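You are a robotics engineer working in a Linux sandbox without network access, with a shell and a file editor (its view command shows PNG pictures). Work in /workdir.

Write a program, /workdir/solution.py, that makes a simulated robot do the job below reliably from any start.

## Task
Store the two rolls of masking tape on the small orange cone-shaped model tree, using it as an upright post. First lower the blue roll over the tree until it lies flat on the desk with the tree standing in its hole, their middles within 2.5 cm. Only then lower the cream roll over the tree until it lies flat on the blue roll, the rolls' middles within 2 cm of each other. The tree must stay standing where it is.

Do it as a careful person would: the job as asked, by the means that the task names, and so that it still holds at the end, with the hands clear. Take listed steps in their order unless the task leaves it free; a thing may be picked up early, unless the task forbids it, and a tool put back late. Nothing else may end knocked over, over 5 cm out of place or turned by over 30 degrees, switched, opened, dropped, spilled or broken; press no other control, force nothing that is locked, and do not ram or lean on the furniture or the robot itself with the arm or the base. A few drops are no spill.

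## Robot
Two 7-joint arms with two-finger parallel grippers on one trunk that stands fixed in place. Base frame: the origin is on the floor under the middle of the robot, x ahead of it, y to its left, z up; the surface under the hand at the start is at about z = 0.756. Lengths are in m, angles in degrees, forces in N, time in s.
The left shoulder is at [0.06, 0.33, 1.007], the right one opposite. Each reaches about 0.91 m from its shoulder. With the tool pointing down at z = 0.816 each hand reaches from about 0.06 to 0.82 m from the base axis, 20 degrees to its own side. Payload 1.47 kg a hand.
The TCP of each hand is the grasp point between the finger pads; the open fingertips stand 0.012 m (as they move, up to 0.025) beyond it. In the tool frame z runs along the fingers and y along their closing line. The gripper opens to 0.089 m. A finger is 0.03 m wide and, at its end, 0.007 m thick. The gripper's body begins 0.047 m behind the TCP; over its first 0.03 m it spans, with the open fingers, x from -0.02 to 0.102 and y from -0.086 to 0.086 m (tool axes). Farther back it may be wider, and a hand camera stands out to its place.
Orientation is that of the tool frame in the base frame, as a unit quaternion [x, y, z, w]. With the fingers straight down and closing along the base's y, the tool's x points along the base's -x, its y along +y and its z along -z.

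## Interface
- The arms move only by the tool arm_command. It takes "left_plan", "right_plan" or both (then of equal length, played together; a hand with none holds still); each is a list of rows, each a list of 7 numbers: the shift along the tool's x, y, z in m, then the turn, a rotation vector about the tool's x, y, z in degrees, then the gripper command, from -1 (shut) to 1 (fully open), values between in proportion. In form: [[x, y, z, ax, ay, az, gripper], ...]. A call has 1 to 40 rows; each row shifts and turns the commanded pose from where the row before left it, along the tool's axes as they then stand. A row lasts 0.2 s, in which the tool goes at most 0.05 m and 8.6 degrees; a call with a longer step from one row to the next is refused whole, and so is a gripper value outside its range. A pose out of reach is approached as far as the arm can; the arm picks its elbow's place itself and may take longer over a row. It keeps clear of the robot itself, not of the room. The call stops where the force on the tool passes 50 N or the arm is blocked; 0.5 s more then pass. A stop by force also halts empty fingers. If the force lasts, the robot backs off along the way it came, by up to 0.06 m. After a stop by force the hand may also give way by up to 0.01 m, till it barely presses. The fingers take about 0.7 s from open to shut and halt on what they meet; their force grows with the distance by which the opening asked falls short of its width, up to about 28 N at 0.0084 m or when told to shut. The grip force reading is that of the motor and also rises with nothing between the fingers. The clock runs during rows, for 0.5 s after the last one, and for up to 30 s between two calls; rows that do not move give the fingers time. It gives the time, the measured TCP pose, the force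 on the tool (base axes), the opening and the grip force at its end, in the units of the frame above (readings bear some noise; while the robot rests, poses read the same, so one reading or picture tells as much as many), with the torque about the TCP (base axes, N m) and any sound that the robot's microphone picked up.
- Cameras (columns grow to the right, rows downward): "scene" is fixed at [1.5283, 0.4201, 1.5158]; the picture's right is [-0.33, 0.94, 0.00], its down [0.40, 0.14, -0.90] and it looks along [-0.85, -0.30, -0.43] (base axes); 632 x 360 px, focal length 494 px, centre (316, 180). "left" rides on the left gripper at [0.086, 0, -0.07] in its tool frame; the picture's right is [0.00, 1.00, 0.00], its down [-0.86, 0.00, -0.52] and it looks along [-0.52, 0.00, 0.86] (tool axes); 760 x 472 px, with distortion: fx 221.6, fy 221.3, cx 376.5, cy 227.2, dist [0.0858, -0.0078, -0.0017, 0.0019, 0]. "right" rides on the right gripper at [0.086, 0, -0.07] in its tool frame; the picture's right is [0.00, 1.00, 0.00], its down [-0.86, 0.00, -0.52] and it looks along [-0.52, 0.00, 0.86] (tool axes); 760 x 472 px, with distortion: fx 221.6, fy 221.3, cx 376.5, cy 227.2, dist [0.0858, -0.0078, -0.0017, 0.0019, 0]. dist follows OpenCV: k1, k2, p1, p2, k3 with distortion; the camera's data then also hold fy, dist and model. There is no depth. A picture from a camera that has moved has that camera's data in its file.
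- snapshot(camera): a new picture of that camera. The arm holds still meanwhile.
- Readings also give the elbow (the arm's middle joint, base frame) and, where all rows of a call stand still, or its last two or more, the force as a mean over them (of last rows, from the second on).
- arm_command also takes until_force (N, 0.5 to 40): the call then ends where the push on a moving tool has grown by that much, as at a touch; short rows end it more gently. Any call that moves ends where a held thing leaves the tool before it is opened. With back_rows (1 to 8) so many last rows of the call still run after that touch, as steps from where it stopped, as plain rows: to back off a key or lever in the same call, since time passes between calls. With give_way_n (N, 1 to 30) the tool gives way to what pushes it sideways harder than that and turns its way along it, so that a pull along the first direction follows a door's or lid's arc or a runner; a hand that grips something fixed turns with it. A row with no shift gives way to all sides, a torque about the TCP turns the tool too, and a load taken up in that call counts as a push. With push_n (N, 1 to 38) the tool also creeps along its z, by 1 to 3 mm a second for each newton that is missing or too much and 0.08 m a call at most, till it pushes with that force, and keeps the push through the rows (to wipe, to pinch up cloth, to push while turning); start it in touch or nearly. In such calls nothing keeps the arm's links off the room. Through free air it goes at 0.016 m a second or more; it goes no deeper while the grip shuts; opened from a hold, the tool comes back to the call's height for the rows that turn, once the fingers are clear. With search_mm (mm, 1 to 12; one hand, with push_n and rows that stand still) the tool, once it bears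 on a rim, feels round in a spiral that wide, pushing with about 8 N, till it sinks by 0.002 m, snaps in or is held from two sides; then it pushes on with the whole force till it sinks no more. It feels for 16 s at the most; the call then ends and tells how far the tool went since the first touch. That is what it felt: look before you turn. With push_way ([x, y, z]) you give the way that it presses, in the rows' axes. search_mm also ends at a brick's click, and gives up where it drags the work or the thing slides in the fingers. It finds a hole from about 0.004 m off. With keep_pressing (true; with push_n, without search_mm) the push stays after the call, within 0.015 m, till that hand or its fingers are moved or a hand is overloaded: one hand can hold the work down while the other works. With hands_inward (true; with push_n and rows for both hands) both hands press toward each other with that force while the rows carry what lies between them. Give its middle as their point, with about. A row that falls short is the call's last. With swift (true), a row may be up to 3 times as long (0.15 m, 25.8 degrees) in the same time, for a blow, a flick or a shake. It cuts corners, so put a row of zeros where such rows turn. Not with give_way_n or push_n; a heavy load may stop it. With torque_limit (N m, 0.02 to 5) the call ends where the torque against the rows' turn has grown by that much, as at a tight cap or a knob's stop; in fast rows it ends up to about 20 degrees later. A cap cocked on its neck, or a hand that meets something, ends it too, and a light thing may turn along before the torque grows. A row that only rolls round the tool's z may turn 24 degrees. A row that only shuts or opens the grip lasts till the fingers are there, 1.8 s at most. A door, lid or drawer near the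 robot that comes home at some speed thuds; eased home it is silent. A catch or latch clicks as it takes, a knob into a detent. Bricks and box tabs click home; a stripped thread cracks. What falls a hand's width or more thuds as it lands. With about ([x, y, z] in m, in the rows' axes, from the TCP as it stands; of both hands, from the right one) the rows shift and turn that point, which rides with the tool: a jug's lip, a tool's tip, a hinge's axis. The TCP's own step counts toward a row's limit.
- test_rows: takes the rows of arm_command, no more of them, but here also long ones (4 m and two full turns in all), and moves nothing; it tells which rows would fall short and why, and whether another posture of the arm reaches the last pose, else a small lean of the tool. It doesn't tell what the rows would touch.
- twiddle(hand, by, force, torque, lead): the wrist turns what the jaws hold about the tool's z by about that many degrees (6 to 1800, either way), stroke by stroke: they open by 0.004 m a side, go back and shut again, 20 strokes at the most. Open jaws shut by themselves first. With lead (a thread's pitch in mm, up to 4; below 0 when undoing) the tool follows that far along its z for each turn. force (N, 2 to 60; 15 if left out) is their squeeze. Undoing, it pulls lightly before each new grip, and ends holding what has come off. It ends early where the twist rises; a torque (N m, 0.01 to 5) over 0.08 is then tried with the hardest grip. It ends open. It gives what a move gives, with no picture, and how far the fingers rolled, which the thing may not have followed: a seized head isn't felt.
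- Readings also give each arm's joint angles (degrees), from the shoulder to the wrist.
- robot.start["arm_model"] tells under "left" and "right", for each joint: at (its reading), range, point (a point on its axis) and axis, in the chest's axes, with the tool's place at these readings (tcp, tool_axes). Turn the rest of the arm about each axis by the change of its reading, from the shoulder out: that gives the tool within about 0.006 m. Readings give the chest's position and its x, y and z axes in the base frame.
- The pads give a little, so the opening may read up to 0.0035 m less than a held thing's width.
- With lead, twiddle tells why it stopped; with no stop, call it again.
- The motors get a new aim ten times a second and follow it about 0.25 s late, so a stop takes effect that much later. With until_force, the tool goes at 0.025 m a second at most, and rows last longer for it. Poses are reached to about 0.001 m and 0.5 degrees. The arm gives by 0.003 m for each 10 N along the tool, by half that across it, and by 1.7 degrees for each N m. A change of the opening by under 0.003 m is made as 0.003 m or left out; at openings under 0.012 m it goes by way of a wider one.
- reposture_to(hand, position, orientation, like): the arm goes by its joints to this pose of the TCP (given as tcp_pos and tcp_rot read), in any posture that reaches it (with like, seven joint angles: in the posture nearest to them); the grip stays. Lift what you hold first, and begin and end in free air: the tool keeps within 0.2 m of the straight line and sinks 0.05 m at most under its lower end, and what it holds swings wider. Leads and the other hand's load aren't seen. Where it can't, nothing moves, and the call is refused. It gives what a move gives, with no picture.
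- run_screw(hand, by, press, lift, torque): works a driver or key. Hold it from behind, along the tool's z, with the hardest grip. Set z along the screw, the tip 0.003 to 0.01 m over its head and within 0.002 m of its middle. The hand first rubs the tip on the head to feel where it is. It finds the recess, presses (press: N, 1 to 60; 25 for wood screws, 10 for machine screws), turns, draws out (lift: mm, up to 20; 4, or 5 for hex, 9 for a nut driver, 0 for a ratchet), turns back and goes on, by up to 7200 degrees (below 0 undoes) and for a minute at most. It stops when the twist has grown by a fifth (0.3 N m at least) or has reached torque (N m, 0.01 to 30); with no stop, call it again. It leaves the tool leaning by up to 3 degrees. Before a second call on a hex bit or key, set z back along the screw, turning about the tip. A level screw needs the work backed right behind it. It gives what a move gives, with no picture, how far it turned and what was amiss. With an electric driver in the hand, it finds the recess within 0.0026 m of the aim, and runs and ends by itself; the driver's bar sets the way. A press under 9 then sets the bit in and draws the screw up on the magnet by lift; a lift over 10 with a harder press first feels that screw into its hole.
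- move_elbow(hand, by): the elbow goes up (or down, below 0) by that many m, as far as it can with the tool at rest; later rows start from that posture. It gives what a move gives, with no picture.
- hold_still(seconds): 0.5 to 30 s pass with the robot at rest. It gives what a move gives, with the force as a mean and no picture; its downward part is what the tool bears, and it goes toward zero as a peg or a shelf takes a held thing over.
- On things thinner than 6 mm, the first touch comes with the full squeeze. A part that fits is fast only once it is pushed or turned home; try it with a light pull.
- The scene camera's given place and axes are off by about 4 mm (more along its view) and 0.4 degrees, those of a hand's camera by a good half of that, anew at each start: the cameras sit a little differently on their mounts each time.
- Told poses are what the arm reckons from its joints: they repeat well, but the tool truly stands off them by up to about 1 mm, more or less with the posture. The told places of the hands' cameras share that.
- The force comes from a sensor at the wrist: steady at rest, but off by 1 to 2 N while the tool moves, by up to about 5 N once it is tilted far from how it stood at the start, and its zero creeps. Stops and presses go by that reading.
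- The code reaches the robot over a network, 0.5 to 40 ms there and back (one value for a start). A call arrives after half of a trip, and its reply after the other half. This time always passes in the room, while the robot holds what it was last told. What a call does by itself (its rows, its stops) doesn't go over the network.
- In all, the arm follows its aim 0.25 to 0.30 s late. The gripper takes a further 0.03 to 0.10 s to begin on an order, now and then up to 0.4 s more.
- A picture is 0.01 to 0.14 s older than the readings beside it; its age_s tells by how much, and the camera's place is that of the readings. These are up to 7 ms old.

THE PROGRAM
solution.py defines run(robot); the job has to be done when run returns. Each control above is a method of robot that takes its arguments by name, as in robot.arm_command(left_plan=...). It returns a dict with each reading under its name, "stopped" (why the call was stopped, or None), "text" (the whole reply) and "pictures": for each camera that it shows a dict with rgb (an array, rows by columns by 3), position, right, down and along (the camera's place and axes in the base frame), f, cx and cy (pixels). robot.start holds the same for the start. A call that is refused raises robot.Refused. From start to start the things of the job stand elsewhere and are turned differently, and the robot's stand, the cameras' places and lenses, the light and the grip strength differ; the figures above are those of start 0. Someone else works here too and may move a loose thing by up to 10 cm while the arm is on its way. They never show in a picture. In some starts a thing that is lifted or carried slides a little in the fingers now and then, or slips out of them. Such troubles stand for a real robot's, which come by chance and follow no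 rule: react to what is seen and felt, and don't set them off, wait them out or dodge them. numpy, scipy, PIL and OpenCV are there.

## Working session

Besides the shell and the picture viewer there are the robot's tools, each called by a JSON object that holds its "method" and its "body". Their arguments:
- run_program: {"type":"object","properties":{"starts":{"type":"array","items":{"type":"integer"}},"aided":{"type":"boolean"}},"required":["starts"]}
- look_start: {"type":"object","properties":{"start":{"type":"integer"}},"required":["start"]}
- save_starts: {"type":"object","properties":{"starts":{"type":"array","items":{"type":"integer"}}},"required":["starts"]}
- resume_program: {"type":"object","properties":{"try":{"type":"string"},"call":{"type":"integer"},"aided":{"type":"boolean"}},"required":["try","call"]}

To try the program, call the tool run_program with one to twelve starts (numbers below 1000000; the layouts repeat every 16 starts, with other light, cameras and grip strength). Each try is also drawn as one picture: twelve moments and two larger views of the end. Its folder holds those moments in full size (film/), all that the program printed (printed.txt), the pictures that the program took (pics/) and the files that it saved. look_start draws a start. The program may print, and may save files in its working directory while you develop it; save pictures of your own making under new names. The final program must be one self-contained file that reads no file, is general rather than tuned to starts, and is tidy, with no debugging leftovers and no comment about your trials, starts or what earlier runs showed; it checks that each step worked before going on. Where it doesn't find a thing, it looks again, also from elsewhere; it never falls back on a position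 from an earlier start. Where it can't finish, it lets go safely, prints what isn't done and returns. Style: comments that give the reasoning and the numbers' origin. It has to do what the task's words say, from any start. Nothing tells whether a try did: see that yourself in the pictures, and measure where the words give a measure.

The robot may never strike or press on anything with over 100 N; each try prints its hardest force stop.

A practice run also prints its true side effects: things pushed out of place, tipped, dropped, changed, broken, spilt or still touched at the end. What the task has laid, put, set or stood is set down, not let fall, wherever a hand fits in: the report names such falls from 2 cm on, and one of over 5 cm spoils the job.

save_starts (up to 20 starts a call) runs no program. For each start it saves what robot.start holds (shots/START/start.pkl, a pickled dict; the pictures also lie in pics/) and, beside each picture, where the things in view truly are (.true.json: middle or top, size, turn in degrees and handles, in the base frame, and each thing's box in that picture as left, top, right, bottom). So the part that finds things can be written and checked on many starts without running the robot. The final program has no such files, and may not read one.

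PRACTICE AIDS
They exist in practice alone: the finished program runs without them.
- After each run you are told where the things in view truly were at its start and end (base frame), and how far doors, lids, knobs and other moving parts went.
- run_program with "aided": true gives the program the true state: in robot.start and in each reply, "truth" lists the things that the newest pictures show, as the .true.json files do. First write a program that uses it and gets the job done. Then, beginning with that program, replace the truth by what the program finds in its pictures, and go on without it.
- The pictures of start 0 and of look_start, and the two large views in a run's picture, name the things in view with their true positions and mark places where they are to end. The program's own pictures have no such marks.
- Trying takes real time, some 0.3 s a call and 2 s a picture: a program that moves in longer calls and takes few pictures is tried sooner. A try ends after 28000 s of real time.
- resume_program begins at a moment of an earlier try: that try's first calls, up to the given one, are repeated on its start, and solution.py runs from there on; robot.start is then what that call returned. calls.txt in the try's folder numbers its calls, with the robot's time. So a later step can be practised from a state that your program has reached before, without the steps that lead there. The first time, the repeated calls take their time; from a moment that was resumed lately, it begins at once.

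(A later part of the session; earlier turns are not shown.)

{"method": "run_program", "body": {"starts": [17,18,19,20,21,22,24,25,26,28,29,30], "aided": true}}

```text
start 17: the program ran to its end; ended at 64 s after 58 calls; force stops 0; side effects: none; picture: runs/004_start17/film.png
truly, at the start (base frame, m): masking tape middle [0.316, 0.182, 0.768], turned -46.0 degrees; desk window side top [0.38, -0.01, 0.756], turned 90.0 degrees; masking tape middle [0.413, -0.142, 0.768], turned 138.0 degrees; model tree middle [0.459, 0.107, 0.796], turned 90.0 degrees; desk lamp arm middle [0.596, -0.134, 1.292], turned to 0.1 degrees (shut -15.0, open 35.0); mug middle [0.77, -0.25, 0.803], turned -70.0 degrees; desk lamp middle [0.605, -0.45, 1.041], turned 90.0 degrees; desk lamp switch middle [0.642, -0.42, 0.783], turned to -0.0 degrees (shut 0.0, open 40.0); calculator plus key middle [0.702, 0.062, 0.771], slid to -0.0 (shut 0.0, open 0.002); index card middle [0.765, -0.06, 0.757], turned 94.0 degrees; calculator equals key middle [0.702, 0.084, 0.771], slid to -0.0 (shut 0.0, open 0.002); calculator minus key middle [0.724, 0.062, 0.771], slid to -0.0 (shut 0.0, open 0.002); calculator zero key middle [0.702, 0.128, 0.771], slid to -0.0 (shut 0.0, open 0.002)
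truly, at the end (base frame, m): masking tape middle [0.456, 0.101, 0.768], turned -91.0 degrees; desk window side top [0.38, -0.01, 0.756], turned 90.0 degrees; masking tape middle [0.454, 0.1, 0.793], turned 153.0 degrees; model tree middle [0.459, 0.107, 0.796], turned 90.0 degrees; desk lamp middle [0.605, -0.45, 1.041], turned 90.0 degrees; desk lamp switch middle [0.642, -0.42, 0.783], turned to -0.0 degrees (shut 0.0, open 40.0); model lorry middle [0.65, 0.479, 0.776], turned 90.0 degrees
truly, parts that move: desk lamp arm turns from -15 (shut) to 35 (open) degrees: 0.1 at the start, 0.1 to 0.1 on the way, 0.1 at the end; desk lamp switch turns from 0 (shut) to 40 (open) degrees: -0 at the start, -0 to -0 on the way, -0 at the end; calculator plus key slides from 0 (shut) to 2 (open) mm: -0 at the start, -0 to -0 on the way, -0 at the end; calculator equals key slides from 0 (shut) to 2 (open) mm: -0 at the start, -0 to -0 on the way, -0 at the end; calculator minus key slides from 0 (shut) to 2 (open) mm: -0 at the start, -0 to -0 on the way, -0 at the end; calculator zero key slides from 0 (shut) to 2 (open) mm: -0 at the start, -0 to -0 on the way, -0 at the end; calculator point key slides from 0 (shut) to 2 (open) mm: -0 at the start, -0 to -0 on the way, -0 at the end; calculator one key slides from 0 (shut) to 2 (open) mm: -0 at the start, -0 to -0 on the way, -0 at the end

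start 18: the program ran to its end; ended at 76 s after 77 calls; force stops 0; side effects: none; picture: runs/004_start18/film.png
truly, at the start (base frame, m): masking tape middle [0.372, 0.371, 0.768], turned -80.0 degrees; desk window side top [0.33, 0.04, 0.756], turned 90.0 degrees; masking tape middle [0.377, -0.006, 0.768], turned -118.0 degrees; model tree middle [0.284, 0.184, 0.796], turned 90.0 degrees; calculator plus key middle [0.652, 0.112, 0.771], slid to -0.0 (shut 0.0, open 0.002); calculator equals key middle [0.652, 0.134, 0.771], slid to -0.0 (shut 0.0, open 0.002); calculator minus key middle [0.674, 0.112, 0.771], slid to -0.0 (shut 0.0, open 0.002); calculator point key middle [0.652, 0.156, 0.771], slid to -0.0 (shut 0.0, open 0.002); calculator three key middle [0.674, 0.134, 0.771], slid to -0.0 (shut 0.0, open 0.002); calculator zero key middle [0.652, 0.178, 0.771], slid to -0.0 (shut 0.0, open 0.002); calculator times key middle [0.696, 0.112, 0.771], slid to -0.0 (shut 0.0, open 0.002); calculator two key middle [0.674, 0.156, 0.771], slid to -0.0 (shut 0.0, open 0.002); model lorry middle [0.6, 0.468, 0.776], turned 90.0 degrees; calculator six key middle [0.696, 0.134, 0.771], slid to -0.0 (shut 0.0, open 0.002); calculator one key middle [0.674, 0.178, 0.771], slid to -0.0 (shut 0.0, open 0.002); calculator five key middle [0.696, 0.156, 0.771], slid to -0.0 (shut 0.0, open 0.002)
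truly, at the end (base frame, m): masking tape middle [0.287, 0.177, 0.768], turned -98.0 degrees; desk window side top [0.33, 0.04, 0.756], turned 90.0 degrees; masking tape middle [0.289, 0.177, 0.793], turned -45.0 degrees; model tree middle [0.284, 0.184, 0.796], turned 90.0 degrees; desk lamp middle [0.555, -0.4, 1.041], turned 90.0 degrees; desk lamp switch middle [0.592, -0.37, 0.783], turned to -0.0 degrees (shut 0.0, open 40.0); computer middle [0.613, -0.75, 0.983], turned 121.0 degrees; calculator zero key middle [0.652, 0.178, 0.771], slid to -0.0 (shut 0.0, open 0.002)
truly, parts that move: calculator plus key slides from 0 (shut) to 2 (open) mm: -0 at the start, -0 to -0 on the way, -0 at the end; calculator equals key slides from 0 (shut) to 2 (open) mm: -0 at the start, -0 to -0 on the way, -0 at the end; calculator minus key slides from 0 (shut) to 2 (open) mm: -0 at the start, -0 to -0 on the way, -0 at the end; calculator point key slides from 0 (shut) to 2 (open) mm: -0 at the start, -0 to -0 on the way, -0 at the end; calculator three key slides from 0 (shut) to 2 (open) mm: -0 at the start, -0 to -0 on the way, -0 at the end; calculator zero key slides from 0 (shut) to 2 (open) mm: -0 at the start, -0 to -0 on the way, -0 at the end; calculator times key slides from 0 (shut) to 2 (open) mm: -0 at the start, -0 to -0 on the way, -0 at the end; calculator two key slides from 0 (shut) to 2 (open) mm: -0 at the start, -0 to -0 on the way, -0 at the end

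start 19: the program ran to its end; ended at 70 s after 66 calls; force stops 0; side effects: none; picture: runs/004_start19/film.png
truly, at the start (base frame, m): masking tape middle [0.463, 0.249, 0.768], turned -99.0 degrees; desk window side top [0.43, -0.01, 0.756], turned 90.0 degrees; masking tape middle [0.557, -0.212, 0.768], turned -152.0 degrees; model tree middle [0.41, 0.06, 0.796], turned 90.0 degrees; desk lamp arm middle [0.646, -0.134, 1.292], turned to 0.1 degrees (shut -15.0, open 35.0)
truly, at the end (base frame, m): masking tape middle [0.403, 0.064, 0.768], turned -143.0 degrees; desk window side top [0.43, -0.01, 0.756], turned 90.0 degrees; masking tape middle [0.404, 0.055, 0.793], turned -154.0 degrees; model tree middle [0.41, 0.06, 0.796], turned 90.0 degrees; desk lamp middle [0.655, -0.45, 1.041], turned 90.0 degrees; desk lamp switch middle [0.692, -0.42, 0.783], turned to -0.0 degrees (shut 0.0, open 40.0); model lorry middle [0.7, 0.441, 0.776], turned 90.0 degrees
truly, parts that move: desk lamp arm turns from -15 (shut) to 35 (open) degrees: 0.1 at the start, 0.1 to 0.1 on the way, 0.1 at the end; calculator zero key slides from 0 (shut) to 2 (open) mm: -0 at the start, -0 to -0 on the way, -0 at the end; calculator point key slides from 0 (shut) to 2 (open) mm: -0 at the start, -0 to -0 on the way, -0 at the end; calculator equals key slides from 0 (shut) to 2 (open) mm: -0 at the start, -0 to -0 on the way, -0 at the end; calculator plus key slides from 0 (shut) to 2 (open) mm: -0 at the start, -0 to -0 on the way, -0 at the end; desk lamp switch turns from 0 (shut) to 40 (open) degrees: -0 at the start, -0 to -0 on the way, -0 at the end; calculator one key slides from 0 (shut) to 2 (open) mm: -0 at the start, -0 to -0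 on the way, -0 at the end; calculator two key slides from 0 (shut) to 2 (open) mm: -0 at the start, -0 to -0 on the way, -0 at the end

start 20: the program ran to its end; ended at 66 s after 58 calls; force stops 0; side effects: none; picture: runs/004_start20/film.png
truly, at the start (base frame, m): masking tape middle [0.429, 0.373, 0.768], turned -84.0 degrees; desk window side top [0.38, -0.06, 0.756], turned 90.0 degrees; masking tape middle [0.419, -0.124, 0.768], turned 13.0 degrees; model tree middle [0.464, 0.015, 0.796], turned 90.0 degrees; calculator plus key middle [0.702, 0.012, 0.771], slid to -0.0 (shut 0.0, open 0.002); calculator equals key middle [0.702, 0.034, 0.771], slid to -0.0 (shut 0.0, open 0.002); calculator minus key middle [0.724, 0.012, 0.771], slid to -0.0 (shut 0.0, open 0.002); calculator point key middle [0.702, 0.056, 0.771], slid to -0.0 (shut 0.0, open 0.002); calculator three key middle [0.724, 0.034, 0.771], slid to -0.0 (shut 0.0, open 0.002); calculator zero key middle [0.702, 0.078, 0.771], slid to -0.0 (shut 0.0, open 0.002); calculator times key middle [0.746, 0.012, 0.771], slid to -0.0 (shut 0.0, open 0.002); calculator two key middle [0.724, 0.056, 0.771], slid to -0.0 (shut 0.0, open 0.002); index card middle [0.765, -0.11, 0.757], turned 94.0 degrees; calculator six key middle [0.746, 0.034, 0.771], slid to -0.0 (shut 0.0, open 0.002); calculator one key middle [0.724, 0.078, 0.771], slid to -0.0 (shut 0.0, open 0.002); mug middle [0.77, -0.3, 0.803], turned -70.0 degrees
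truly, at the end (base frame, m): masking tape middle [0.458, 0.02, 0.768], turned -129.0 degrees; desk window side top [0.38, -0.06, 0.756], turned 90.0 degrees; masking tape middle [0.458, 0.01, 0.793], turned 14.0 degrees; model tree middle [0.464, 0.015, 0.796], turned 90.0 degrees; desk lamp middle [0.605, -0.5, 1.041], turned 90.0 degrees; desk lamp switch middle [0.642, -0.47, 0.783], turned to -0.0 degrees (shut 0.0, open 40.0)
truly, parts that move: calculator plus key slides from 0 (shut) to 2 (open) mm: -0 at the start, -0 to -0 on the way, -0 at the end; calculator equals key slides from 0 (shut) to 2 (open) mm: -0 at the start, -0 to -0 on the way, -0 at the end; calculator minus key slides from 0 (shut) to 2 (open) mm: -0 at the start, -0 to -0 on the way, -0 at the end; calculator point key slides from 0 (shut) to 2 (open) mm: -0 at the start, -0 to -0 on the way, -0 at the end; calculator three key slides from 0 (shut) to 2 (open) mm: -0 at the start, -0 to -0 on the way, -0 at the end; calculator zero key slides from 0 (shut) to 2 (open) mm: -0 at the start, -0 to -0 on the way, -0 at the end; calculator times key slides from 0 (shut) to 2 (open) mm: -0 at the start, -0 to -0 on the way, -0 at the end; calculator two key slides from 0 (shut) to 2 (open) mm: -0 at the start, -0 to -0 on the way, -0 at the end

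start 21: the program crashed; ended at 30 s after 34 calls; force stops 0; side effects: none; picture: runs/004_start21/film.png
truly, at the start (base frame, m): masking tape middle [0.56, 0.0, 0.768], turned -125.0 degrees; desk window side top [0.43, -0.01, 0.756], turned 90.0 degrees; masking tape middle [0.366, -0.329, 0.768], turned 119.0 degrees; model tree middle [0.387, 0.113, 0.796], turned 90.0 degrees; desk lamp arm middle [0.646, -0.134, 1.292], turned to 0.1 degrees (shut -15.0, open 35.0); model lorry middle [0.7, 0.229, 0.776], turned 90.0 degrees; calculator zero key middle [0.752, 0.128, 0.771], slid to -0.0 (shut 0.0, open 0.002); calculator point key middle [0.752, 0.106, 0.771], slid to -0.0 (shut 0.0, open 0.002); calculator equals key middle [0.752, 0.084, 0.771], slid to -0.0 (shut 0.0, open 0.002); calculator plus key middle [0.752, 0.062, 0.771], slid to -0.0 (shut 0.0, open 0.002); calculator one key middle [0.774, 0.128, 0.771], slid to -0.0 (shut 0.0, open 0.002); calculator two key middle [0.774, 0.106, 0.771], slid to -0.0 (shut 0.0, open 0.002); calculator three key middle [0.774, 0.084, 0.771], slid to -0.0 (shut 0.0, open 0.002); calculator minus key middle [0.774, 0.062, 0.771], slid to -0.0 (shut 0.0, open 0.002); desk lamp middle [0.655, -0.45, 1.041], turned 90.0 degrees; calculator four key middle [0.796, 0.128, 0.771], slid to -0.0 (shut 0.0, open 0.002)
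truly, at the end (base frame, m): masking tape middle [0.51, 0.068, 0.768], turned -136.0 degrees; desk window side top [0.43, -0.01, 0.756], turned 90.0 degrees; masking tape middle [0.366, -0.329, 0.768], turned 119.0 degrees; model tree middle [0.387, 0.113, 0.796], turned 90.0 degrees; computer power button middle [0.642, -0.574, 0.891], slid to -0.0 (shut 0.0, open 0.002); model lorry middle [0.7, 0.229, 0.776], turned 90.0 degrees; calculator plus key middle [0.752, 0.062, 0.771], slid to -0.0 (shut 0.0, open 0.002); calculator equals key middle [0.752, 0.084, 0.771], slid to -0.0 (shut 0.0, open 0.002); calculator point key middle [0.752, 0.106, 0.771], slid to -0.0 (shut 0.0, open 0.002); calculator zero key middle [0.752, 0.128, 0.771], slid to -0.0 (shut 0.0, open 0.002); desk lamp middle [0.655, -0.45, 1.041], turned 90.0 degrees; calculator minus key middle [0.774, 0.062, 0.771], slid to -0.0 (shut 0.0, open 0.002); calculator three key middle [0.774, 0.084, 0.771], slid to -0.0 (shut 0.0, open 0.002); calculator two key middle [0.774, 0.106, 0.771], slid to -0.0 (shut 0.0, open 0.002); calculator one key middle [0.774, 0.128, 0.771], slid to -0.0 (shut 0.0, open 0.002); calculator times key middle [0.796, 0.062, 0.771], slid to -0.0 (shut 0.0, open 0.002)
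truly, parts that move: desk lamp arm turns from -15 (shut) to 35 (open) degrees: 0.1 at the start, 0.1 to 0.1 on the way, 0.1 at the end; calculator zero key slides from 0 (shut) to 2 (open) mm: -0 at the start, -0 to -0 on the way, -0 at the end; calculator point key slides from 0 (shut) to 2 (open) mm: -0 at the start, -0 to -0 on the way, -0 at the end; calculator equals key slides from 0 (shut) to 2 (open) mm: -0 at the start, -0 to -0 on the way, -0 at the end; calculator plus key slides from 0 (shut) to 2 (open) mm: -0 at the start, -0 to -0 on the way, -0 at the end; calculator one key slides from 0 (shut) to 2 (open) mm: -0 at the start, -0 to -0 on the way, -0 at the end; calculator two key slides from 0 (shut) to 2 (open) mm: -0 at the start, -0 to -0 on the way, -0 at the end; calculator three key slides from 0 (shut) to 2 (open) mm: -0 at the start, -0 to -0 on the way, -0 at the end
Traceback (most recent call last):
  File "solution.py", line 12, in run
    with open('log.txt','w') as f, contextlib.redirect_stdout(f): run2(robot)
                                                                  ~~~~^^^^^^^
  File "solution.py", line 88, in run2
    move(h,tcp_for(c,psi,s,Z0+0.15),psi,w=0.046); snap(h,'hover')
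    ~~~~^^^^^^^^^^^^^^^^^^^^^^^^^^^^^^^^^^^^^^^^
  File "solution.py", line 54, in move
    return moves({h:(np.array(p),S['psi'][h] if psi is None else psi,TAU)},**kw)
  File "solution.py", line 47, in moves
    r=robot.arm_command(**{h+'_plan':rows(h,np.array(t[0]),t[1],t[2],step,n) for h,t in T.items()},**kw); S['r']=r
Refused: row 1 steps farther than a row can; nothing moved

start 22: the program ran to its end; ended at 63 s after 57 calls; force stops 0; side effects: none; picture: runs/004_start22/film.png
truly, at the start (base frame, m): masking tape middle [0.436, 0.385, 0.768], turned 50.0 degrees; desk window side top [0.43, -0.01, 0.756], turned 90.0 degrees; masking tape middle [0.409, 0.031, 0.768], turned 167.0 degrees; model tree middle [0.474, 0.208, 0.796], turned 90.0 degrees; desk lamp arm middle [0.646, -0.134, 1.292], turned to 0.1 degrees (shut -15.0, open 35.0); calculator plus key middle [0.752, 0.062, 0.771], slid to -0.0 (shut 0.0, open 0.002); calculator equals key middle [0.752, 0.084, 0.771], slid to -0.0 (shut 0.0, open 0.002); calculator point key middle [0.752, 0.106, 0.771], slid to -0.0 (shut 0.0, open 0.002); calculator zero key middle [0.752, 0.128, 0.771], slid to -0.0 (shut 0.0, open 0.002); model lorry middle [0.7, 0.431, 0.776], turned 90.0 degrees; calculator minus key middle [0.774, 0.062, 0.771], slid to -0.0 (shut 0.0, open 0.002); calculator three key middle [0.774, 0.084, 0.771], slid to -0.0 (shut 0.0, open 0.002); calculator two key middle [0.774, 0.106, 0.771], slid to -0.0 (shut 0.0, open 0.002); calculator one key middle [0.774, 0.128, 0.771], slid to -0.0 (shut 0.0, open 0.002); calculator times key middle [0.796, 0.062, 0.771], slid to -0.0 (shut 0.0, open 0.002); calculator six key middle [0.796, 0.084, 0.771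], slid to -0.0 (shut 0.0, open 0.002)
truly, at the end (base frame, m): masking tape middle [0.468, 0.213, 0.768], turned 4.0 degrees; desk window side top [0.43, -0.01, 0.756], turned 90.0 degrees; masking tape middle [0.47, 0.202, 0.793], turned -178.0 degrees; model tree middle [0.474, 0.208, 0.796], turned 90.0 degrees; computer power button middle [0.642, -0.574, 0.891], slid to -0.0 (shut 0.0, open 0.002); desk lamp middle [0.655, -0.45, 1.041], turned 90.0 degrees; desk lamp switch middle [0.692, -0.42, 0.783], turned to -0.0 degrees (shut 0.0, open 40.0); model lorry middle [0.7, 0.431, 0.776], turned 90.0 degrees
truly, parts that move: desk lamp arm turns from -15 (shut) to 35 (open) degrees: 0.1 at the start, 0.1 to 0.1 on the way, 0.1 at the end; calculator plus key slides from 0 (shut) to 2 (open) mm: -0 at the start, -0 to -0 on the way, -0 at the end; calculator equals key slides from 0 (shut) to 2 (open) mm: -0 at the start, -0 to -0 on the way, -0 at the end; calculator point key slides from 0 (shut) to 2 (open) mm: -0 at the start, -0 to -0 on the way, -0 at the end; calculator zero key slides from 0 (shut) to 2 (open) mm: -0 at the start, -0 to -0 on the way, -0 at the end; calculator minus key slides from 0 (shut) to 2 (open) mm: -0 at the start, -0 to -0 on the way, -0 at the end; calculator three key slides from 0 (shut) to 2 (open) mm: -0 at the start, -0 to -0 on the way, -0 at the end; calculator two key slides from 0 (shut) to 2 (open) mm: -0 at the start, -0 to -0 on the way, -0 at the end

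start 24: the program ran to its end; ended at 77 s after 69 calls; force stops 0; side effects: none; picture: runs/004_start24/film.png
truly, at the start (base frame, m): masking tape middle [0.39, 0.418, 0.768], turned -57.0 degrees; desk window side top [0.33, -0.01, 0.756], turned 90.0 degrees; masking tape middle [0.334, -0.096, 0.768], turned -97.0 degrees; model tree middle [0.385, 0.121, 0.796], turned 90.0 degrees; desk lamp arm middle [0.546, -0.134, 1.292], turned to 0.1 degrees (shut -15.0, open 35.0); model lorry middle [0.6, 0.382, 0.776], turned 90.0 degrees; calculator plus key middle [0.652, 0.062, 0.771], slid to -0.0 (shut 0.0, open 0.002); calculator equals key middle [0.652, 0.084, 0.771], slid to -0.0 (shut 0.0, open 0.002); calculator point key middle [0.652, 0.106, 0.771], slid to -0.0 (shut 0.0, open 0.002); calculator minus key middle [0.674, 0.062, 0.771], slid to -0.0 (shut 0.0, open 0.002); calculator three key middle [0.674, 0.084, 0.771], slid to -0.0 (shut 0.0, open 0.002); calculator zero key middle [0.652, 0.128, 0.771], slid to -0.0 (shut 0.0, open 0.002); calculator two key middle [0.674, 0.106, 0.771], slid to -0.0 (shut 0.0, open 0.002); calculator times key middle [0.696, 0.062, 0.771], slid to -0.0 (shut 0.0, open 0.002); calculator one key middle [0.674, 0.128, 0.771], slid to -0.0 (shut 0.0, open 0.002); calculator six key middle [0.696, 0.084, 0.771], slid to -0.0 (shut 0.0, open 0.002)
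truly, at the end (base frame, m): masking tape middle [0.383, 0.113, 0.768], turned -11.0 degrees; desk window side top [0.33, -0.01, 0.756], turned 90.0 degrees; masking tape middle [0.383, 0.114, 0.793], turned -68.0 degrees; model tree middle [0.385, 0.121, 0.796], turned 90.0 degrees; computer power button middle [0.542, -0.574, 0.891], slid to -0.0 (shut 0.0, open 0.002); desk lamp middle [0.555, -0.45, 1.041], turned 90.0 degrees; desk lamp switch middle [0.592, -0.42, 0.783], turned to -0.0 degrees (shut 0.0, open 40.0); model lorry middle [0.6, 0.382, 0.776], turned 90.0 degrees; computer middle [0.613, -0.8, 0.983], turned 121.0 degrees; mug middle [0.72, -0.25, 0.803], turned -70.0 degrees
truly, parts that move: desk lamp arm turns from -15 (shut) to 35 (open) degrees: 0.1 at the start, 0.1 to 0.1 on the way, 0.1 at the end; calculator plus key slides from 0 (shut) to 2 (open) mm: -0 at the start, -0 to -0 on the way, -0 at the end; calculator equals key slides from 0 (shut) to 2 (open) mm: -0 at the start, -0 to -0 on the way, -0 at the end; calculator point key slides from 0 (shut) to 2 (open) mm: -0 at the start, -0 to -0 on the way, -0 at the end; calculator minus key slides from 0 (shut) to 2 (open) mm: -0 at the start, -0 to -0 on the way, -0 at the end; calculator three key slides from 0 (shut) to 2 (open) mm: -0 at the start, -0 to -0 on the way, -0 at the end; calculator zero key slides from 0 (shut) to 2 (open) mm: -0 at the start, -0 to -0 on the way, -0 at the end; calculator two key slides from 0 (shut) to 2 (open) mm: -0 at the start, -0 to -0 on the way, -0 at the end

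start 25: the program ran to its end; ended at 69 s after 58 calls; force stops 0; side effects: none; picture: runs/004_start25/film.png
truly, at the start (base frame, m): masking tape middle [0.41, 0.358, 0.768], turned -40.0 degrees; desk window side top [0.33, -0.01, 0.756], turned 90.0 degrees; masking tape middle [0.257, -0.345, 0.768], turned -110.0 degrees; model tree middle [0.373, -0.178, 0.796], turned 90.0 degrees; desk lamp middle [0.555, -0.45, 1.041], turned 90.0 degrees; desk lamp switch middle [0.592, -0.42, 0.783], turned to -0.0 degrees (shut 0.0, open 40.0); mug middle [0.72, -0.25, 0.803], turned -70.0 degrees; calculator equals key middle [0.652, 0.084, 0.771], slid to -0.0 (shut 0.0, open 0.002); calculator plus key middle [0.652, 0.062, 0.771], slid to -0.0 (shut 0.0, open 0.002); calculator point key middle [0.652, 0.106, 0.771], slid to -0.0 (shut 0.0, open 0.002); calculator zero key middle [0.652, 0.128, 0.771], slid to -0.0 (shut 0.0, open 0.002)
truly, at the end (base frame, m): masking tape middle [0.37, -0.171, 0.768], turned -131.0 degrees; desk window side top [0.33, -0.01, 0.756], turned 90.0 degrees; masking tape middle [0.373, -0.171, 0.793], turned -36.0 degrees; model tree middle [0.373, -0.178, 0.796], turned 90.0 degrees; desk lamp middle [0.555, -0.45, 1.041], turned 90.0 degrees; desk lamp switch middle [0.592, -0.42, 0.783], turned to -0.0 degrees (shut 0.0, open 40.0); model lorry middle [0.552, 0.31, 0.776], turned 90.0 degrees; computer middle [0.613, -0.8, 0.983], turned 121.0 degrees; mug middle [0.72, -0.25, 0.803], turned -70.0 degrees
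truly, parts that move: desk lamp switch turns from 0 (shut) to 40 (open) degrees: -0 at the start, -0 to -0 on the way, -0 at the end; calculator equals key slides from 0 (shut) to 2 (open) mm: -0 at the start, -0 to -0 on the way, -0 at the end; calculator plus key slides from 0 (shut) to 2 (open) mm: -0 at the start, -0 to -0 on the way, -0 at the end; calculator point key slides from 0 (shut) to 2 (open) mm: -0 at the start, -0 to -0 on the way, -0 at the end; calculator zero key slides from 0 (shut) to 2 (open) mm: -0 at the start, -0 to -0 on the way, -0 at the end; calculator three key slides from 0 (shut) to 2 (open) mm: -0 at the start, -0 to -0 on the way, -0 at the end; calculator minus key slides from 0 (shut) to 2 (open) mm: -0 at the start, -0 to -0 on the way, -0 at the end; calculator two key slides from 0 (shut) to 2 (open) mm: -0 at the start, -0 to -0 on the way, -0 at the end

start 26: the program ran to its end; ended at 80 s after 78 calls; force stops 0; side effects: none; picture: runs/004_start26/film.png
truly, at the start (base frame, m): masking tape middle [0.488, 0.315, 0.768], turned 178.0 degrees; desk window side top [0.38, -0.01, 0.756], turned 90.0 degrees; masking tape middle [0.343, -0.107, 0.768], turned 137.0 degrees; model tree middle [0.385, 0.104, 0.796], turned 90.0 degrees; model lorry middle [0.65, 0.492, 0.776], turned 90.0 degrees; calculator plus key middle [0.702, 0.062, 0.771], slid to -0.0 (shut 0.0, open 0.002); calculator equals key middle [0.702, 0.084, 0.771], slid to -0.0 (shut 0.0, open 0.002); calculator minus key middle [0.724, 0.062, 0.771], slid to -0.0 (shut 0.0, open 0.002); mug middle [0.77, -0.25, 0.803], turned -70.0 degrees; index card middle [0.765, -0.06, 0.757], turned 94.0 degrees; calculator point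 key middle [0.702, 0.106, 0.771], slid to -0.0 (shut 0.0, open 0.002); calculator three key middle [0.724, 0.084, 0.771], slid to -0.0 (shut 0.0, open 0.002); calculator times key middle [0.746, 0.062, 0.771], slid to -0.0 (shut 0.0, open 0.002); calculator zero key middle [0.702, 0.128, 0.771], slid to -0.0 (shut 0.0, open 0.002); calculator two key middle [0.724, 0.106, 0.771], slid to -0.0 (shut 0.0, open 0.002); calculator six key middle [0.746, 0.084, 0.771], slid to -0.0 (shut 0.0, open 0.002)
truly, at the end (base frame, m): masking tape middle [0.381, 0.097, 0.768], turned -150.0 degrees; desk window side top [0.38, -0.01, 0.756], turned 90.0 degrees; masking tape middle [0.38, 0.1, 0.793], turned 149.0 degrees; model tree middle [0.385, 0.104, 0.796], turned 90.0 degrees; desk lamp middle [0.605, -0.45, 1.041], turned 90.0 degrees; desk lamp switch middle [0.642, -0.42, 0.783], turned to -0.0 degrees (shut 0.0, open 40.0)
truly, parts that move: calculator plus key slides from 0 (shut) to 2 (open) mm: -0 at the start, -0 to -0 on the way, -0 at the end; calculator equals key slides from 0 (shut) to 2 (open) mm: -0 at the start, -0 to -0 on the way, -0 at the end; calculator minus key slides from 0 (shut) to 2 (open) mm: -0 at the start, -0 to -0 on the way, -0 at the end; calculator point key slides from 0 (shut) to 2 (open) mm: -0 at the start, -0 to -0 on the way, -0 at the end; calculator three key slides from 0 (shut) to 2 (open) mm: -0 at the start, -0 to -0 on the way, -0 at the end; calculator times key slides from 0 (shut) to 2 (open) mm: -0 at the start, -0 to -0 on the way, -0 at the end; calculator zero key slides from 0 (shut) to 2 (open) mm: -0 at the start, -0 to -0 on the way, -0 at the end; calculator two key slides from 0 (shut) to 2 (open) mm: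 -0 at the start, -0 to -0 on the way, -0 at the end

start 28: the program ran to its end; ended at 66 s after 63 calls; force stops 0; side effects: none; picture: runs/004_start28/film.png
truly, at the start (base frame, m): masking tape middle [0.474, 0.417, 0.768], turned -113.0 degrees; desk window side top [0.38, -0.01, 0.756], turned 90.0 degrees; masking tape middle [0.412, -0.114, 0.768], turned 53.0 degrees; model tree middle [0.405, 0.142, 0.796], turned 90.0 degrees; desk lamp arm middle [0.596, -0.134, 1.292], turned to 0.1 degrees (shut -15.0, open 35.0); model lorry middle [0.65, 0.427, 0.776], turned 90.0 degrees
truly, at the end (base frame, m): masking tape middle [0.402, 0.135, 0.768], turned -83.0 degrees; desk window side top [0.38, -0.01, 0.756], turned 90.0 degrees; masking tape middle [0.404, 0.136, 0.793], turned 83.0 degrees; model tree middle [0.405, 0.142, 0.796], turned 90.0 degrees; computer power button middle [0.592, -0.575, 0.891], slid to -0.0 (shut 0.0, open 0.002); desk lamp middle [0.605, -0.45, 1.041], turned 90.0 degrees; desk lamp switch middle [0.642, -0.42, 0.783], turned to -0.0 degrees (shut 0.0, open 40.0); model lorry middle [0.65, 0.427, 0.776], turned 90.0 degrees
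truly, parts that move: desk lamp arm turns from -15 (shut) to 35 (open) degrees: 0.1 at the start, 0.1 to 0.1 on the way, 0.1 at the end; calculator plus key slides from 0 (shut) to 2 (open) mm: -0 at the start, -0 to -0 on the way, -0 at the end; calculator equals key slides from 0 (shut) to 2 (open) mm: -0 at the start, -0 to -0 on the way, -0 at the end; calculator point key slides from 0 (shut) to 2 (open) mm: -0 at the start, -0 to -0 on the way, -0 at the end; calculator minus key slides from 0 (shut) to 2 (open) mm: -0 at the start, -0 to -0 on the way, -0 at the end; calculator zero key slides from 0 (shut) to 2 (open) mm: -0 at the start, -0 to -0 on the way, -0 at the end; calculator three key slides from 0 (shut) to 2 (open) mm: -0 at the start, -0 to -0 on the way, -0 at the end; calculator two key slides from 0 (shut) to 2 (open) mm: -0 at the start, -0 to -0 on the way, -0 at the end

start 29: the program ran to its end; ended at 64 s after 58 calls; force stops 0; side effects: none; picture: runs/004_start29/film.png
truly, at the start (base frame, m): masking tape middle [0.325, 0.298, 0.768], turned -171.0 degrees; desk window side top [0.38, -0.06, 0.756], turned 90.0 degrees; masking tape middle [0.462, -0.322, 0.768], turned 26.0 degrees; model tree middle [0.415, -0.006, 0.796], turned 90.0 degrees; model lorry middle [0.538, 0.26, 0.776], turned 90.0 degrees
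truly, at the end (base frame, m): masking tape middle [0.41, -0.014, 0.768], turned 95.0 degrees; desk window side top [0.38, -0.06, 0.756], turned 90.0 degrees; masking tape middle [0.409, -0.012, 0.793], turned 55.0 degrees; model tree middle [0.415, -0.006, 0.796], turned 90.0 degrees; computer power button middle [0.592, -0.625, 0.891], slid to -0.0 (shut 0.0, open 0.002); desk lamp middle [0.605, -0.5, 1.041], turned 90.0 degrees; model lorry middle [0.538, 0.26, 0.776], turned 90.0 degrees; desk lamp switch middle [0.642, -0.47, 0.783], turned to -0.0 degrees (shut 0.0, open 40.0)
truly, parts that move: calculator zero key slides from 0 (shut) to 2 (open) mm: -0 at the start, -0 to -0 on the way, -0 at the end; calculator point key slides from 0 (shut) to 2 (open) mm: -0 at the start, -0 to -0 on the way, -0 at the end; calculator equals key slides from 0 (shut) to 2 (open) mm: -0 at the start, -0 to -0 on the way, -0 at the end; calculator plus key slides from 0 (shut) to 2 (open) mm: -0 at the start, -0 to -0 on the way, -0 at the end; calculator one key slides from 0 (shut) to 2 (open) mm: -0 at the start, -0 to -0 on the way, -0 at the end; calculator two key slides from 0 (shut) to 2 (open) mm: -0 at the start, -0 to -0 on the way, -0 at the end; calculator three key slides from 0 (shut) to 2 (open) mm: -0 at the start, -0 to -0 on the way, -0 at the end; calculator minus key slides from 0 (shut) to 2 (open) mm: -0 at the start, -0 to -0 on the way, -0 at the end

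start 30: the program ran to its end; ended at 71 s after 64 calls; force stops 0; side effects: none; picture: runs/004_start30/film.png
truly, at the start (base frame, m): masking tape middle [0.421, 0.229, 0.768], turned -59.0 degrees; desk window side top [0.43, -0.06, 0.756], turned 90.0 degrees; masking tape middle [0.411, -0.289, 0.768], turned 56.0 degrees; model tree middle [0.394, -0.093, 0.796], turned 90.0 degrees; desk lamp arm middle [0.646, -0.184, 1.292], turned to 0.1 degrees (shut -15.0, open 35.0); model lorry middle [0.578, 0.26, 0.776], turned 90.0 degrees
truly, at the end (base frame, m): masking tape middle [0.388, -0.089, 0.768], turned -60.0 degrees; desk window side top [0.43, -0.06, 0.756], turned 90.0 degrees; masking tape middle [0.388, -0.097, 0.793], turned 101.0 degrees; model tree middle [0.394, -0.093, 0.796], turned 90.0 degrees; desk lamp middle [0.655, -0.5, 1.041], turned 90.0 degrees; model lorry middle [0.578, 0.26, 0.776], turned 90.0 degrees; desk lamp switch middle [0.692, -0.47, 0.783], turned to -0.0 degrees (shut 0.0, open 40.0)
truly, parts that move: desk lamp arm turns from -15 (shut) to 35 (open) degrees: 0.1 at the start, 0.1 to 0.1 on the way, 0.1 at the end; calculator zero key slides from 0 (shut) to 2 (open) mm: -0 at the start, -0 to -0 on the way, -0 at the end; calculator point key slides from 0 (shut) to 2 (open) mm: -0 at the start, -0 to -0 on the way, -0 at the end; calculator equals key slides from 0 (shut) to 2 (open) mm: -0 at the start, -0 to -0 on the way, -0 at the end; calculator plus key slides from 0 (shut) to 2 (open) mm: -0 at the start, -0 to -0 on the way, -0 at the end; desk lamp switch turns from 0 (shut) to 40 (open) degrees: -0 at the start, -0 to -0 on the way, -0 at the end; calculator one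 key slides from 0 (shut) to 2 (open) mm: -0 at the start, -0 to -0 on the way, -0 at the end; calculator two key slides from 0 (shut) to 2 (open) mm: -0 at the start, -0 to -0 on the way, -0 at the end
```

```bash
cd /workdir/runs; for s in 18 21; do echo == $s; sed "s/'//g;s/snap//" 004_start$s/log.txt | cut -c1-215 | head -42 | tail -34; done
```

```text
== 18
    park {tree: ([0.284, 0.184, 0.796], 0), cream: ([0.377, -0.006, 0.768], 0), blue: ([0.372, 0.371, 0.768], 0)}
    park {tree: ([0.284, 0.184, 0.796], 0), cream: ([0.377, -0.006, 0.768], 0), blue: ([0.372, 0.371, 0.768], 0)}
PICK blue left 59.99999999999999 -1
t=15.0 left to [0.407 0.343 0.906] 60 err [ 0.8 -0.   0.4] 0.4 q [-35.1, -37.2, 48.4, 158.9, -2.0, 36.5, 71.4] elb [-0.04, 0.212, 1.262] F [-0.1, 0.0, 0.2] o 0.0464 0.1 
    hover {tree: ([0.284, 0.184, 0.796], 0), cream: ([0.377, -0.006, 0.768], 0), blue: ([0.372, 0.371, 0.768], 0)}
t=16.3 left to [0.407 0.343 0.831] 60 err [-0.7 -0.8 -0.4] 0.1 q [-50.9, -28.0, 66.1, 162.9, -9.5, 20.9, 82.8] elb [0.0222, 0.2081, 1.2758] F [0.0, -0.1, 0.1] o 0.0464 0.1 
    low {tree: ([0.284, 0.184, 0.796], 0), cream: ([0.377, -0.006, 0.768], 0), blue: ([0.372, 0.371, 0.768], 0)}
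t=18.7 left to [0.407 0.343 0.789] 60 err [-0.2  0.7  0.7] 0.1 q [-70.7, -26.2, 85.6, 163.1, -14.4, 11.7, 89.9] elb [0.0679, 0.1942, 1.2719] F [-0.1, -0.1, 0.2] o 0.0464 0.1 
    bottom {tree: ([0.284, 0.184, 0.796], 0), cream: ([0.377, -0.006, 0.768], 0), blue: ([0.372, 0.371, 0.768], 0)}
grip 0 0.0216 28.1 [0.1, -0.1, 0.1] 
t=21.0 left to [0.407 0.344 0.89 ] 60 err [-0.3 -0.6  0.6] 0.4 q [-35.9, -34.9, 49.6, 160.3, -4.0, 33.3, 74.0] elb [-0.03, 0.216, 1.2669] F [-0.2, 0.0, -0.5] o 0.0216 27.6 
    lifted {tree: ([0.284, 0.184, 0.796], 0), cream: ([0.377, -0.006, 0.768], 0), blue: ([0.371, 0.371, 0.869], 0)}
rel [-0.005  -0.045   0.0216]
t=23.0 left to [0.247 0.212 0.889] 45 err [-0.5  1.5 -0.6] 0.2 q [15.8, -63.3, 50.2, 170.8, 15.3, 61.7, 82.0] elb [-0.1881, 0.3583, 1.1691] F [-0.1, -0.1, -0.8] o 0.0212 27.6 
    beside {tree: ([0.284, 0.184, 0.796], 0), cream: ([0.377, -0.006, 0.768], 0), blue: ([0.22, 0.25, 0.867], 3)}
t=24.3 left to [0.316 0.143 0.889] 45 err [ 0.4 -1.8  0. ] 0.4 q [-8.2, -42.6, 63.2, 154.9, 9.6, 49.0, 85.3] elb [-0.1121, 0.2581, 1.239] F [-0.5, -0.2, -0.8] o 0.0212 27.9 
    over {tree: ([0.284, 0.184, 0.796], 0), cream: ([0.377, -0.006, 0.768], 0), blue: ([0.29, 0.179, 0.867], 3)}
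rel [-0.0042 -0.0452  0.0233]
t=25.7 left to [0.313 0.139 0.851] 45 err [0.1 1.  0.1] 0.4 q [-12.5, -38.7, 71.0, 157.3, 10.0, 42.0, 89.4] elb [-0.095, 0.2452, 1.246] F [-0.2, 0.0, -0.7] o 0.0212 27.9 
    lower {tree: ([0.284, 0.184, 0.796], 0), cream: ([0.377, -0.006, 0.768], 0), blue: ([0.287, 0.177, 0.829], 3)}
t=28.4 left to [0.313 0.14  0.798] 45 err [0.2 0.3 0.8] 0.3 q [-25.7, -34.2, 87.2, 158.6, 9.2, 31.7, 95.5] elb [-0.064, 0.2119, 1.251] F [-0.2, -0.1, -0.9] o 0.0212 27.4 
    near {tree: ([0.284, 0.184, 0.796], 0), cream: ([0.377, -0.006, 0.768], 0), blue: ([0.287, 0.177, 0.777], 4)}
t=30.0 left to [0.313 0.14  0.783] 45 err [ 0.4 -0.2 10.5] 0.3 q [-27.4, -33.5, 88.7, 158.8, 9.3, 30.3, 95.6] elb [-0.059, 0.2092, 1.2519] F [-0.2, -0.3, -0.3] o 0.0212 28.0 stopped in row 5 (left hand): the force o
    down {tree: ([0.284, 0.184, 0.796], 0), cream: ([0.377, -0.006, 0.768], 0), blue: ([0.287, 0.177, 0.772], 3)}
grip 0.0282 0.0284 0.0 [-0.2, -0.2, 0.1] 
t=32.7 left to [0.313 0.14  0.834] 45 err [-0.5  0.   0. ] 0.4 q [-15.9, -37.1, 75.7, 158.1, 9.6, 38.4, 91.6] elb [-0.0861, 0.2361, 1.249] F [0.0, -0.3, 0.2] o 0.0284 0.0 
t=33.8 left to [0.313 0.14  0.914] 45 err [0.2 0.3 1. ] 0.3 q [-5.5, -44.8, 58.7, 153.0, 9.1, 54.1, 84.0] elb [-0.1219, 0.2678, 1.2338] F [-0.3, -0.3, 0.2] o 0.0284 0.0 
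    after {tree: ([0.284, 0.184, 0.796], 0), cream: ([0.377, -0.006, 0.768], 0), blue: ([0.287, 0.177, 0.768], 0)}
t=35.0 left to [0.224 0.124 0.906] 45 err [-0.3 -0.2 -0.6] 0.2 q [10.5, -53.2, 60.3, 155.4, 15.9, 65.3, 91.9] elb [-0.1641, 0.325, 1.2029] F [-0.2, -0.1, 0.0] o 0.0888 0.0 
    check {tree: ([0.284, 0.184, 0.796], 0), cream: ([0.377, -0.006, 0.768], 0), blue: ([0.287, 0.177, 0.768], 0)}
PICK cream left -29.999999999999996 -1
t=37.7 left to [ 0.349 -0.041  0.906] -30 err [ 0.4 -0.2 -0.1] 0.3 q [-1.5, -13.6, 56.4, 147.9, -8.6, 12.9, 34.7] elb [0.0203, 0.285, 1.2989] F [-0.3, -0.1, 0.1] o 0.0464 0.1 
    hover {tree: ([0.284, 0.184, 0.796], 0), cream: ([0.377, -0.006, 0.768], 0), blue: ([0.287, 0.177, 0.768], 0)}
t=38.9 left to [ 0.349 -0.041  0.831] -30 err [ 0.2 -0.1  0.2] 0.3 q [-56.3, -13.9, 108.6, 149.4, -24.1, -1.5, 50.5] elb [0.053, 0.2299, 1.287] F [-0.3, 0.0, 0.1] o 0.0464 0.1 
== 21
    park {tree: ([0.387, 0.113, 0.796], 0), cream: ([0.366, -0.329, 0.768], 0), blue: ([0.56, 0.0, 0.768], 0)}
    park {tree: ([0.387, 0.113, 0.796], 0), cream: ([0.366, -0.329, 0.768], 0), blue: ([0.56, 0.0, 0.768], 0)}
PICK blue left -29.999999999999996 -1
t=10.5 left to [ 0.532 -0.035  0.906] -30 err [-0.9  0.7 -1.4] 0.4 q [41.3, 13.3, -3.9, 123.9, -13.5, 13.3, 19.8] elb [0.151, 0.255, 1.2799] F [-0.1, 0.1, 0.1] o 0.0456 0.0 
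    hover {tree: ([0.387, 0.113, 0.796], 0), cream: ([0.366, -0.329, 0.768], 0), blue: ([0.56, 0.0, 0.768], 0)}
t=12.5 left to [ 0.532 -0.035  0.831] -30 err [-0.8 -0.8 -0.6] 0.4 q [44.7, 23.0, -8.3, 124.5, -17.5, 3.4, 25.3] elb [0.1811, 0.2208, 1.2572] F [0.0, 0.3, 0.3] o 0.0456 0.1 
    low {tree: ([0.387, 0.113, 0.796], 0), cream: ([0.366, -0.329, 0.768], 0), blue: ([0.624, -0.055, 0.768], 0)}
t=13.6 left to [ 0.531 -0.036  0.906] -30 err [0.3 0.1 0.6] 0.3 q [39.3, 13.3, -1.8, 123.4, -13.1, 14.0, 19.5] elb [0.1529, 0.256, 1.2799] F [0.0, 0.4, -0.2] o 0.0456 0.0 
    moved {tree: ([0.387, 0.113, 0.796], 0), cream: ([0.366, -0.329, 0.768], 0), blue: ([0.624, -0.055, 0.768], 0)}
PICK blue left -45.0 -1
t=14.8 left to [ 0.588 -0.082  0.906] -45 err [ 0.6  0.8 -0.2] 0.2 q [28.4, 25.6, 9.8, 105.9, 0.5, 19.2, -9.2] elb [0.2079, 0.24, 1.2491] F [0.2, -0.1, 0.3] o 0.0456 0.2 
    hover {tree: ([0.387, 0.113, 0.796], 0), cream: ([0.366, -0.329, 0.768], 0), blue: ([0.624, -0.055, 0.768], 0)}
t=16.0 left to [ 0.588 -0.082  0.831] -45 err [ 0.2 -0.4  0.7] 0.4 q [28.9, 33.6, 9.3, 107.6, -0.5, 9.2, -9.7] elb [0.2359, 0.2239, 1.223] F [0.0, 0.2, 0.2] o 0.0456 0.2 
    low {tree: ([0.387, 0.113, 0.796], 0), cream: ([0.366, -0.329, 0.768], 0), blue: ([0.624, -0.055, 0.768], 0)}
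t=18.4 left to [ 0.588 -0.082  0.789] -45 err [ 0.1 -0.4 -0.6] 0.4 q [30.0, 38.9, 8.0, 107.1, -1.0, 4.3, -9.0] elb [0.2509, 0.2119, 1.2021] F [0.2, 0.2, 0.2] o 0.0456 0.1 
    bottom {tree: ([0.387, 0.113, 0.796], 0), cream: ([0.366, -0.329, 0.768], 0), blue: ([0.624, -0.055, 0.768], 0)}
grip 0 0.0216 19.7 [0.5, 0.7, 1.2] 
t=20.7 left to [ 0.588 -0.083  0.889] -45 err [-0.4  0.9 -1. ] 0.2 q [28.3, 27.2, 10.0, 106.8, -0.1, 16.7, -8.8] elb [0.2139, 0.2369, 1.2441] F [0.2, 0.3, 0.0] o 0.0 16.2 stopped in row 3 (left hand): the held thing
    lifted {tree: ([0.387, 0.113, 0.796], 0), cream: ([0.366, -0.329, 0.768], 0), blue: ([0.622, -0.066, 0.769], 0)}
rel [-0.0477 -0.0361  0.1098]
    lost {tree: ([0.387, 0.113, 0.796], 0), cream: ([0.366, -0.329, 0.768], 0), blue: ([0.622, -0.066, 0.769], 0)}
PICK blue left -59.99999999999999 -1
t=21.7 left to [ 0.58  -0.083  0.906] -60 err [-0.6 -0.9 -0.5] 0.4 q [15.4, 27.0, 23.6, 105.3, 5.6, 22.4, -30.9] elb [0.2238, 0.263, 1.2462] F [0.4, -0.5, 0.0] o 0.0456 0.0 
    hover {tree: ([0.387, 0.113, 0.796], 0), cream: ([0.366, -0.329, 0.768], 0), blue: ([0.621, -0.066, 0.768], 0)}
t=22.9 left to [ 0.58  -0.083  0.831] -60 err [-0.3  0.1  0.7] 0.3 q [16.8, 34.8, 22.0, 107.2, 4.1, 12.9, -31.4] elb [0.2518, 0.2508, 1.2201] F [0.0, 0.1, 0.0] o 0.0456 0.1 
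    low {tree: ([0.387, 0.113, 0.796], 0), cream: ([0.366, -0.329, 0.768], 0), blue: ([0.621, -0.066, 0.768], 0)}
t=25.2 left to [ 0.58  -0.083  0.789] -60 err [0.4 0.5 0.6] 0.5 q [17.1, 40.2, 21.7, 106.3, 3.6, 9.1, -32.4] elb [0.271, 0.2451, 1.1989] F [0.2, 0.2, 0.3] o 0.0456 0.1 
    bottom {tree: ([0.387, 0.113, 0.796], 0), cream: ([0.366, -0.329, 0.768], 0), blue: ([0.621, -0.066, 0.768], 0)}
grip 0 0.0211 20.1 [0.2, 0.3, 0.1] 
t=27.5 left to [ 0.58  -0.082  0.89 ] -60 err [-1.2 -0.5 -0.5] 0.2 q [15.4, 28.6, 23.6, 106.1, 4.9, 20.1, -30.3] elb [0.2301, 0.2609, 1.2412] F [0.1, 0.1, -1.0] o 0.0211 20.0 
    lifted {tree: ([0.387, 0.113, 0.796], 0), cream: ([0.366, -0.329, 0.768], 0), blue: ([0.621, -0.066, 0.868], 1)}
rel [-0.0048 -0.0443  0.0217]
t=29.5 left to [0.38  0.158 0.889] 0 err [ 73.  -86.4   0.4] 21.8 q [29.4, -5.3, 0.9, 148.9, -35.6, 7.6, 42.5] elb [0.082, 0.317, 1.3039] F [0.3, 0.0, 0.1] o 0.0 15.7 stopped in row 8 (left hand): the held thing lef
    beside {tree: ([0.387, 0.113, 0.796], 0), cream: ([0.366, -0.329, 0.768], 0), blue: ([0.51, 0.068, 0.768], 0)}
```

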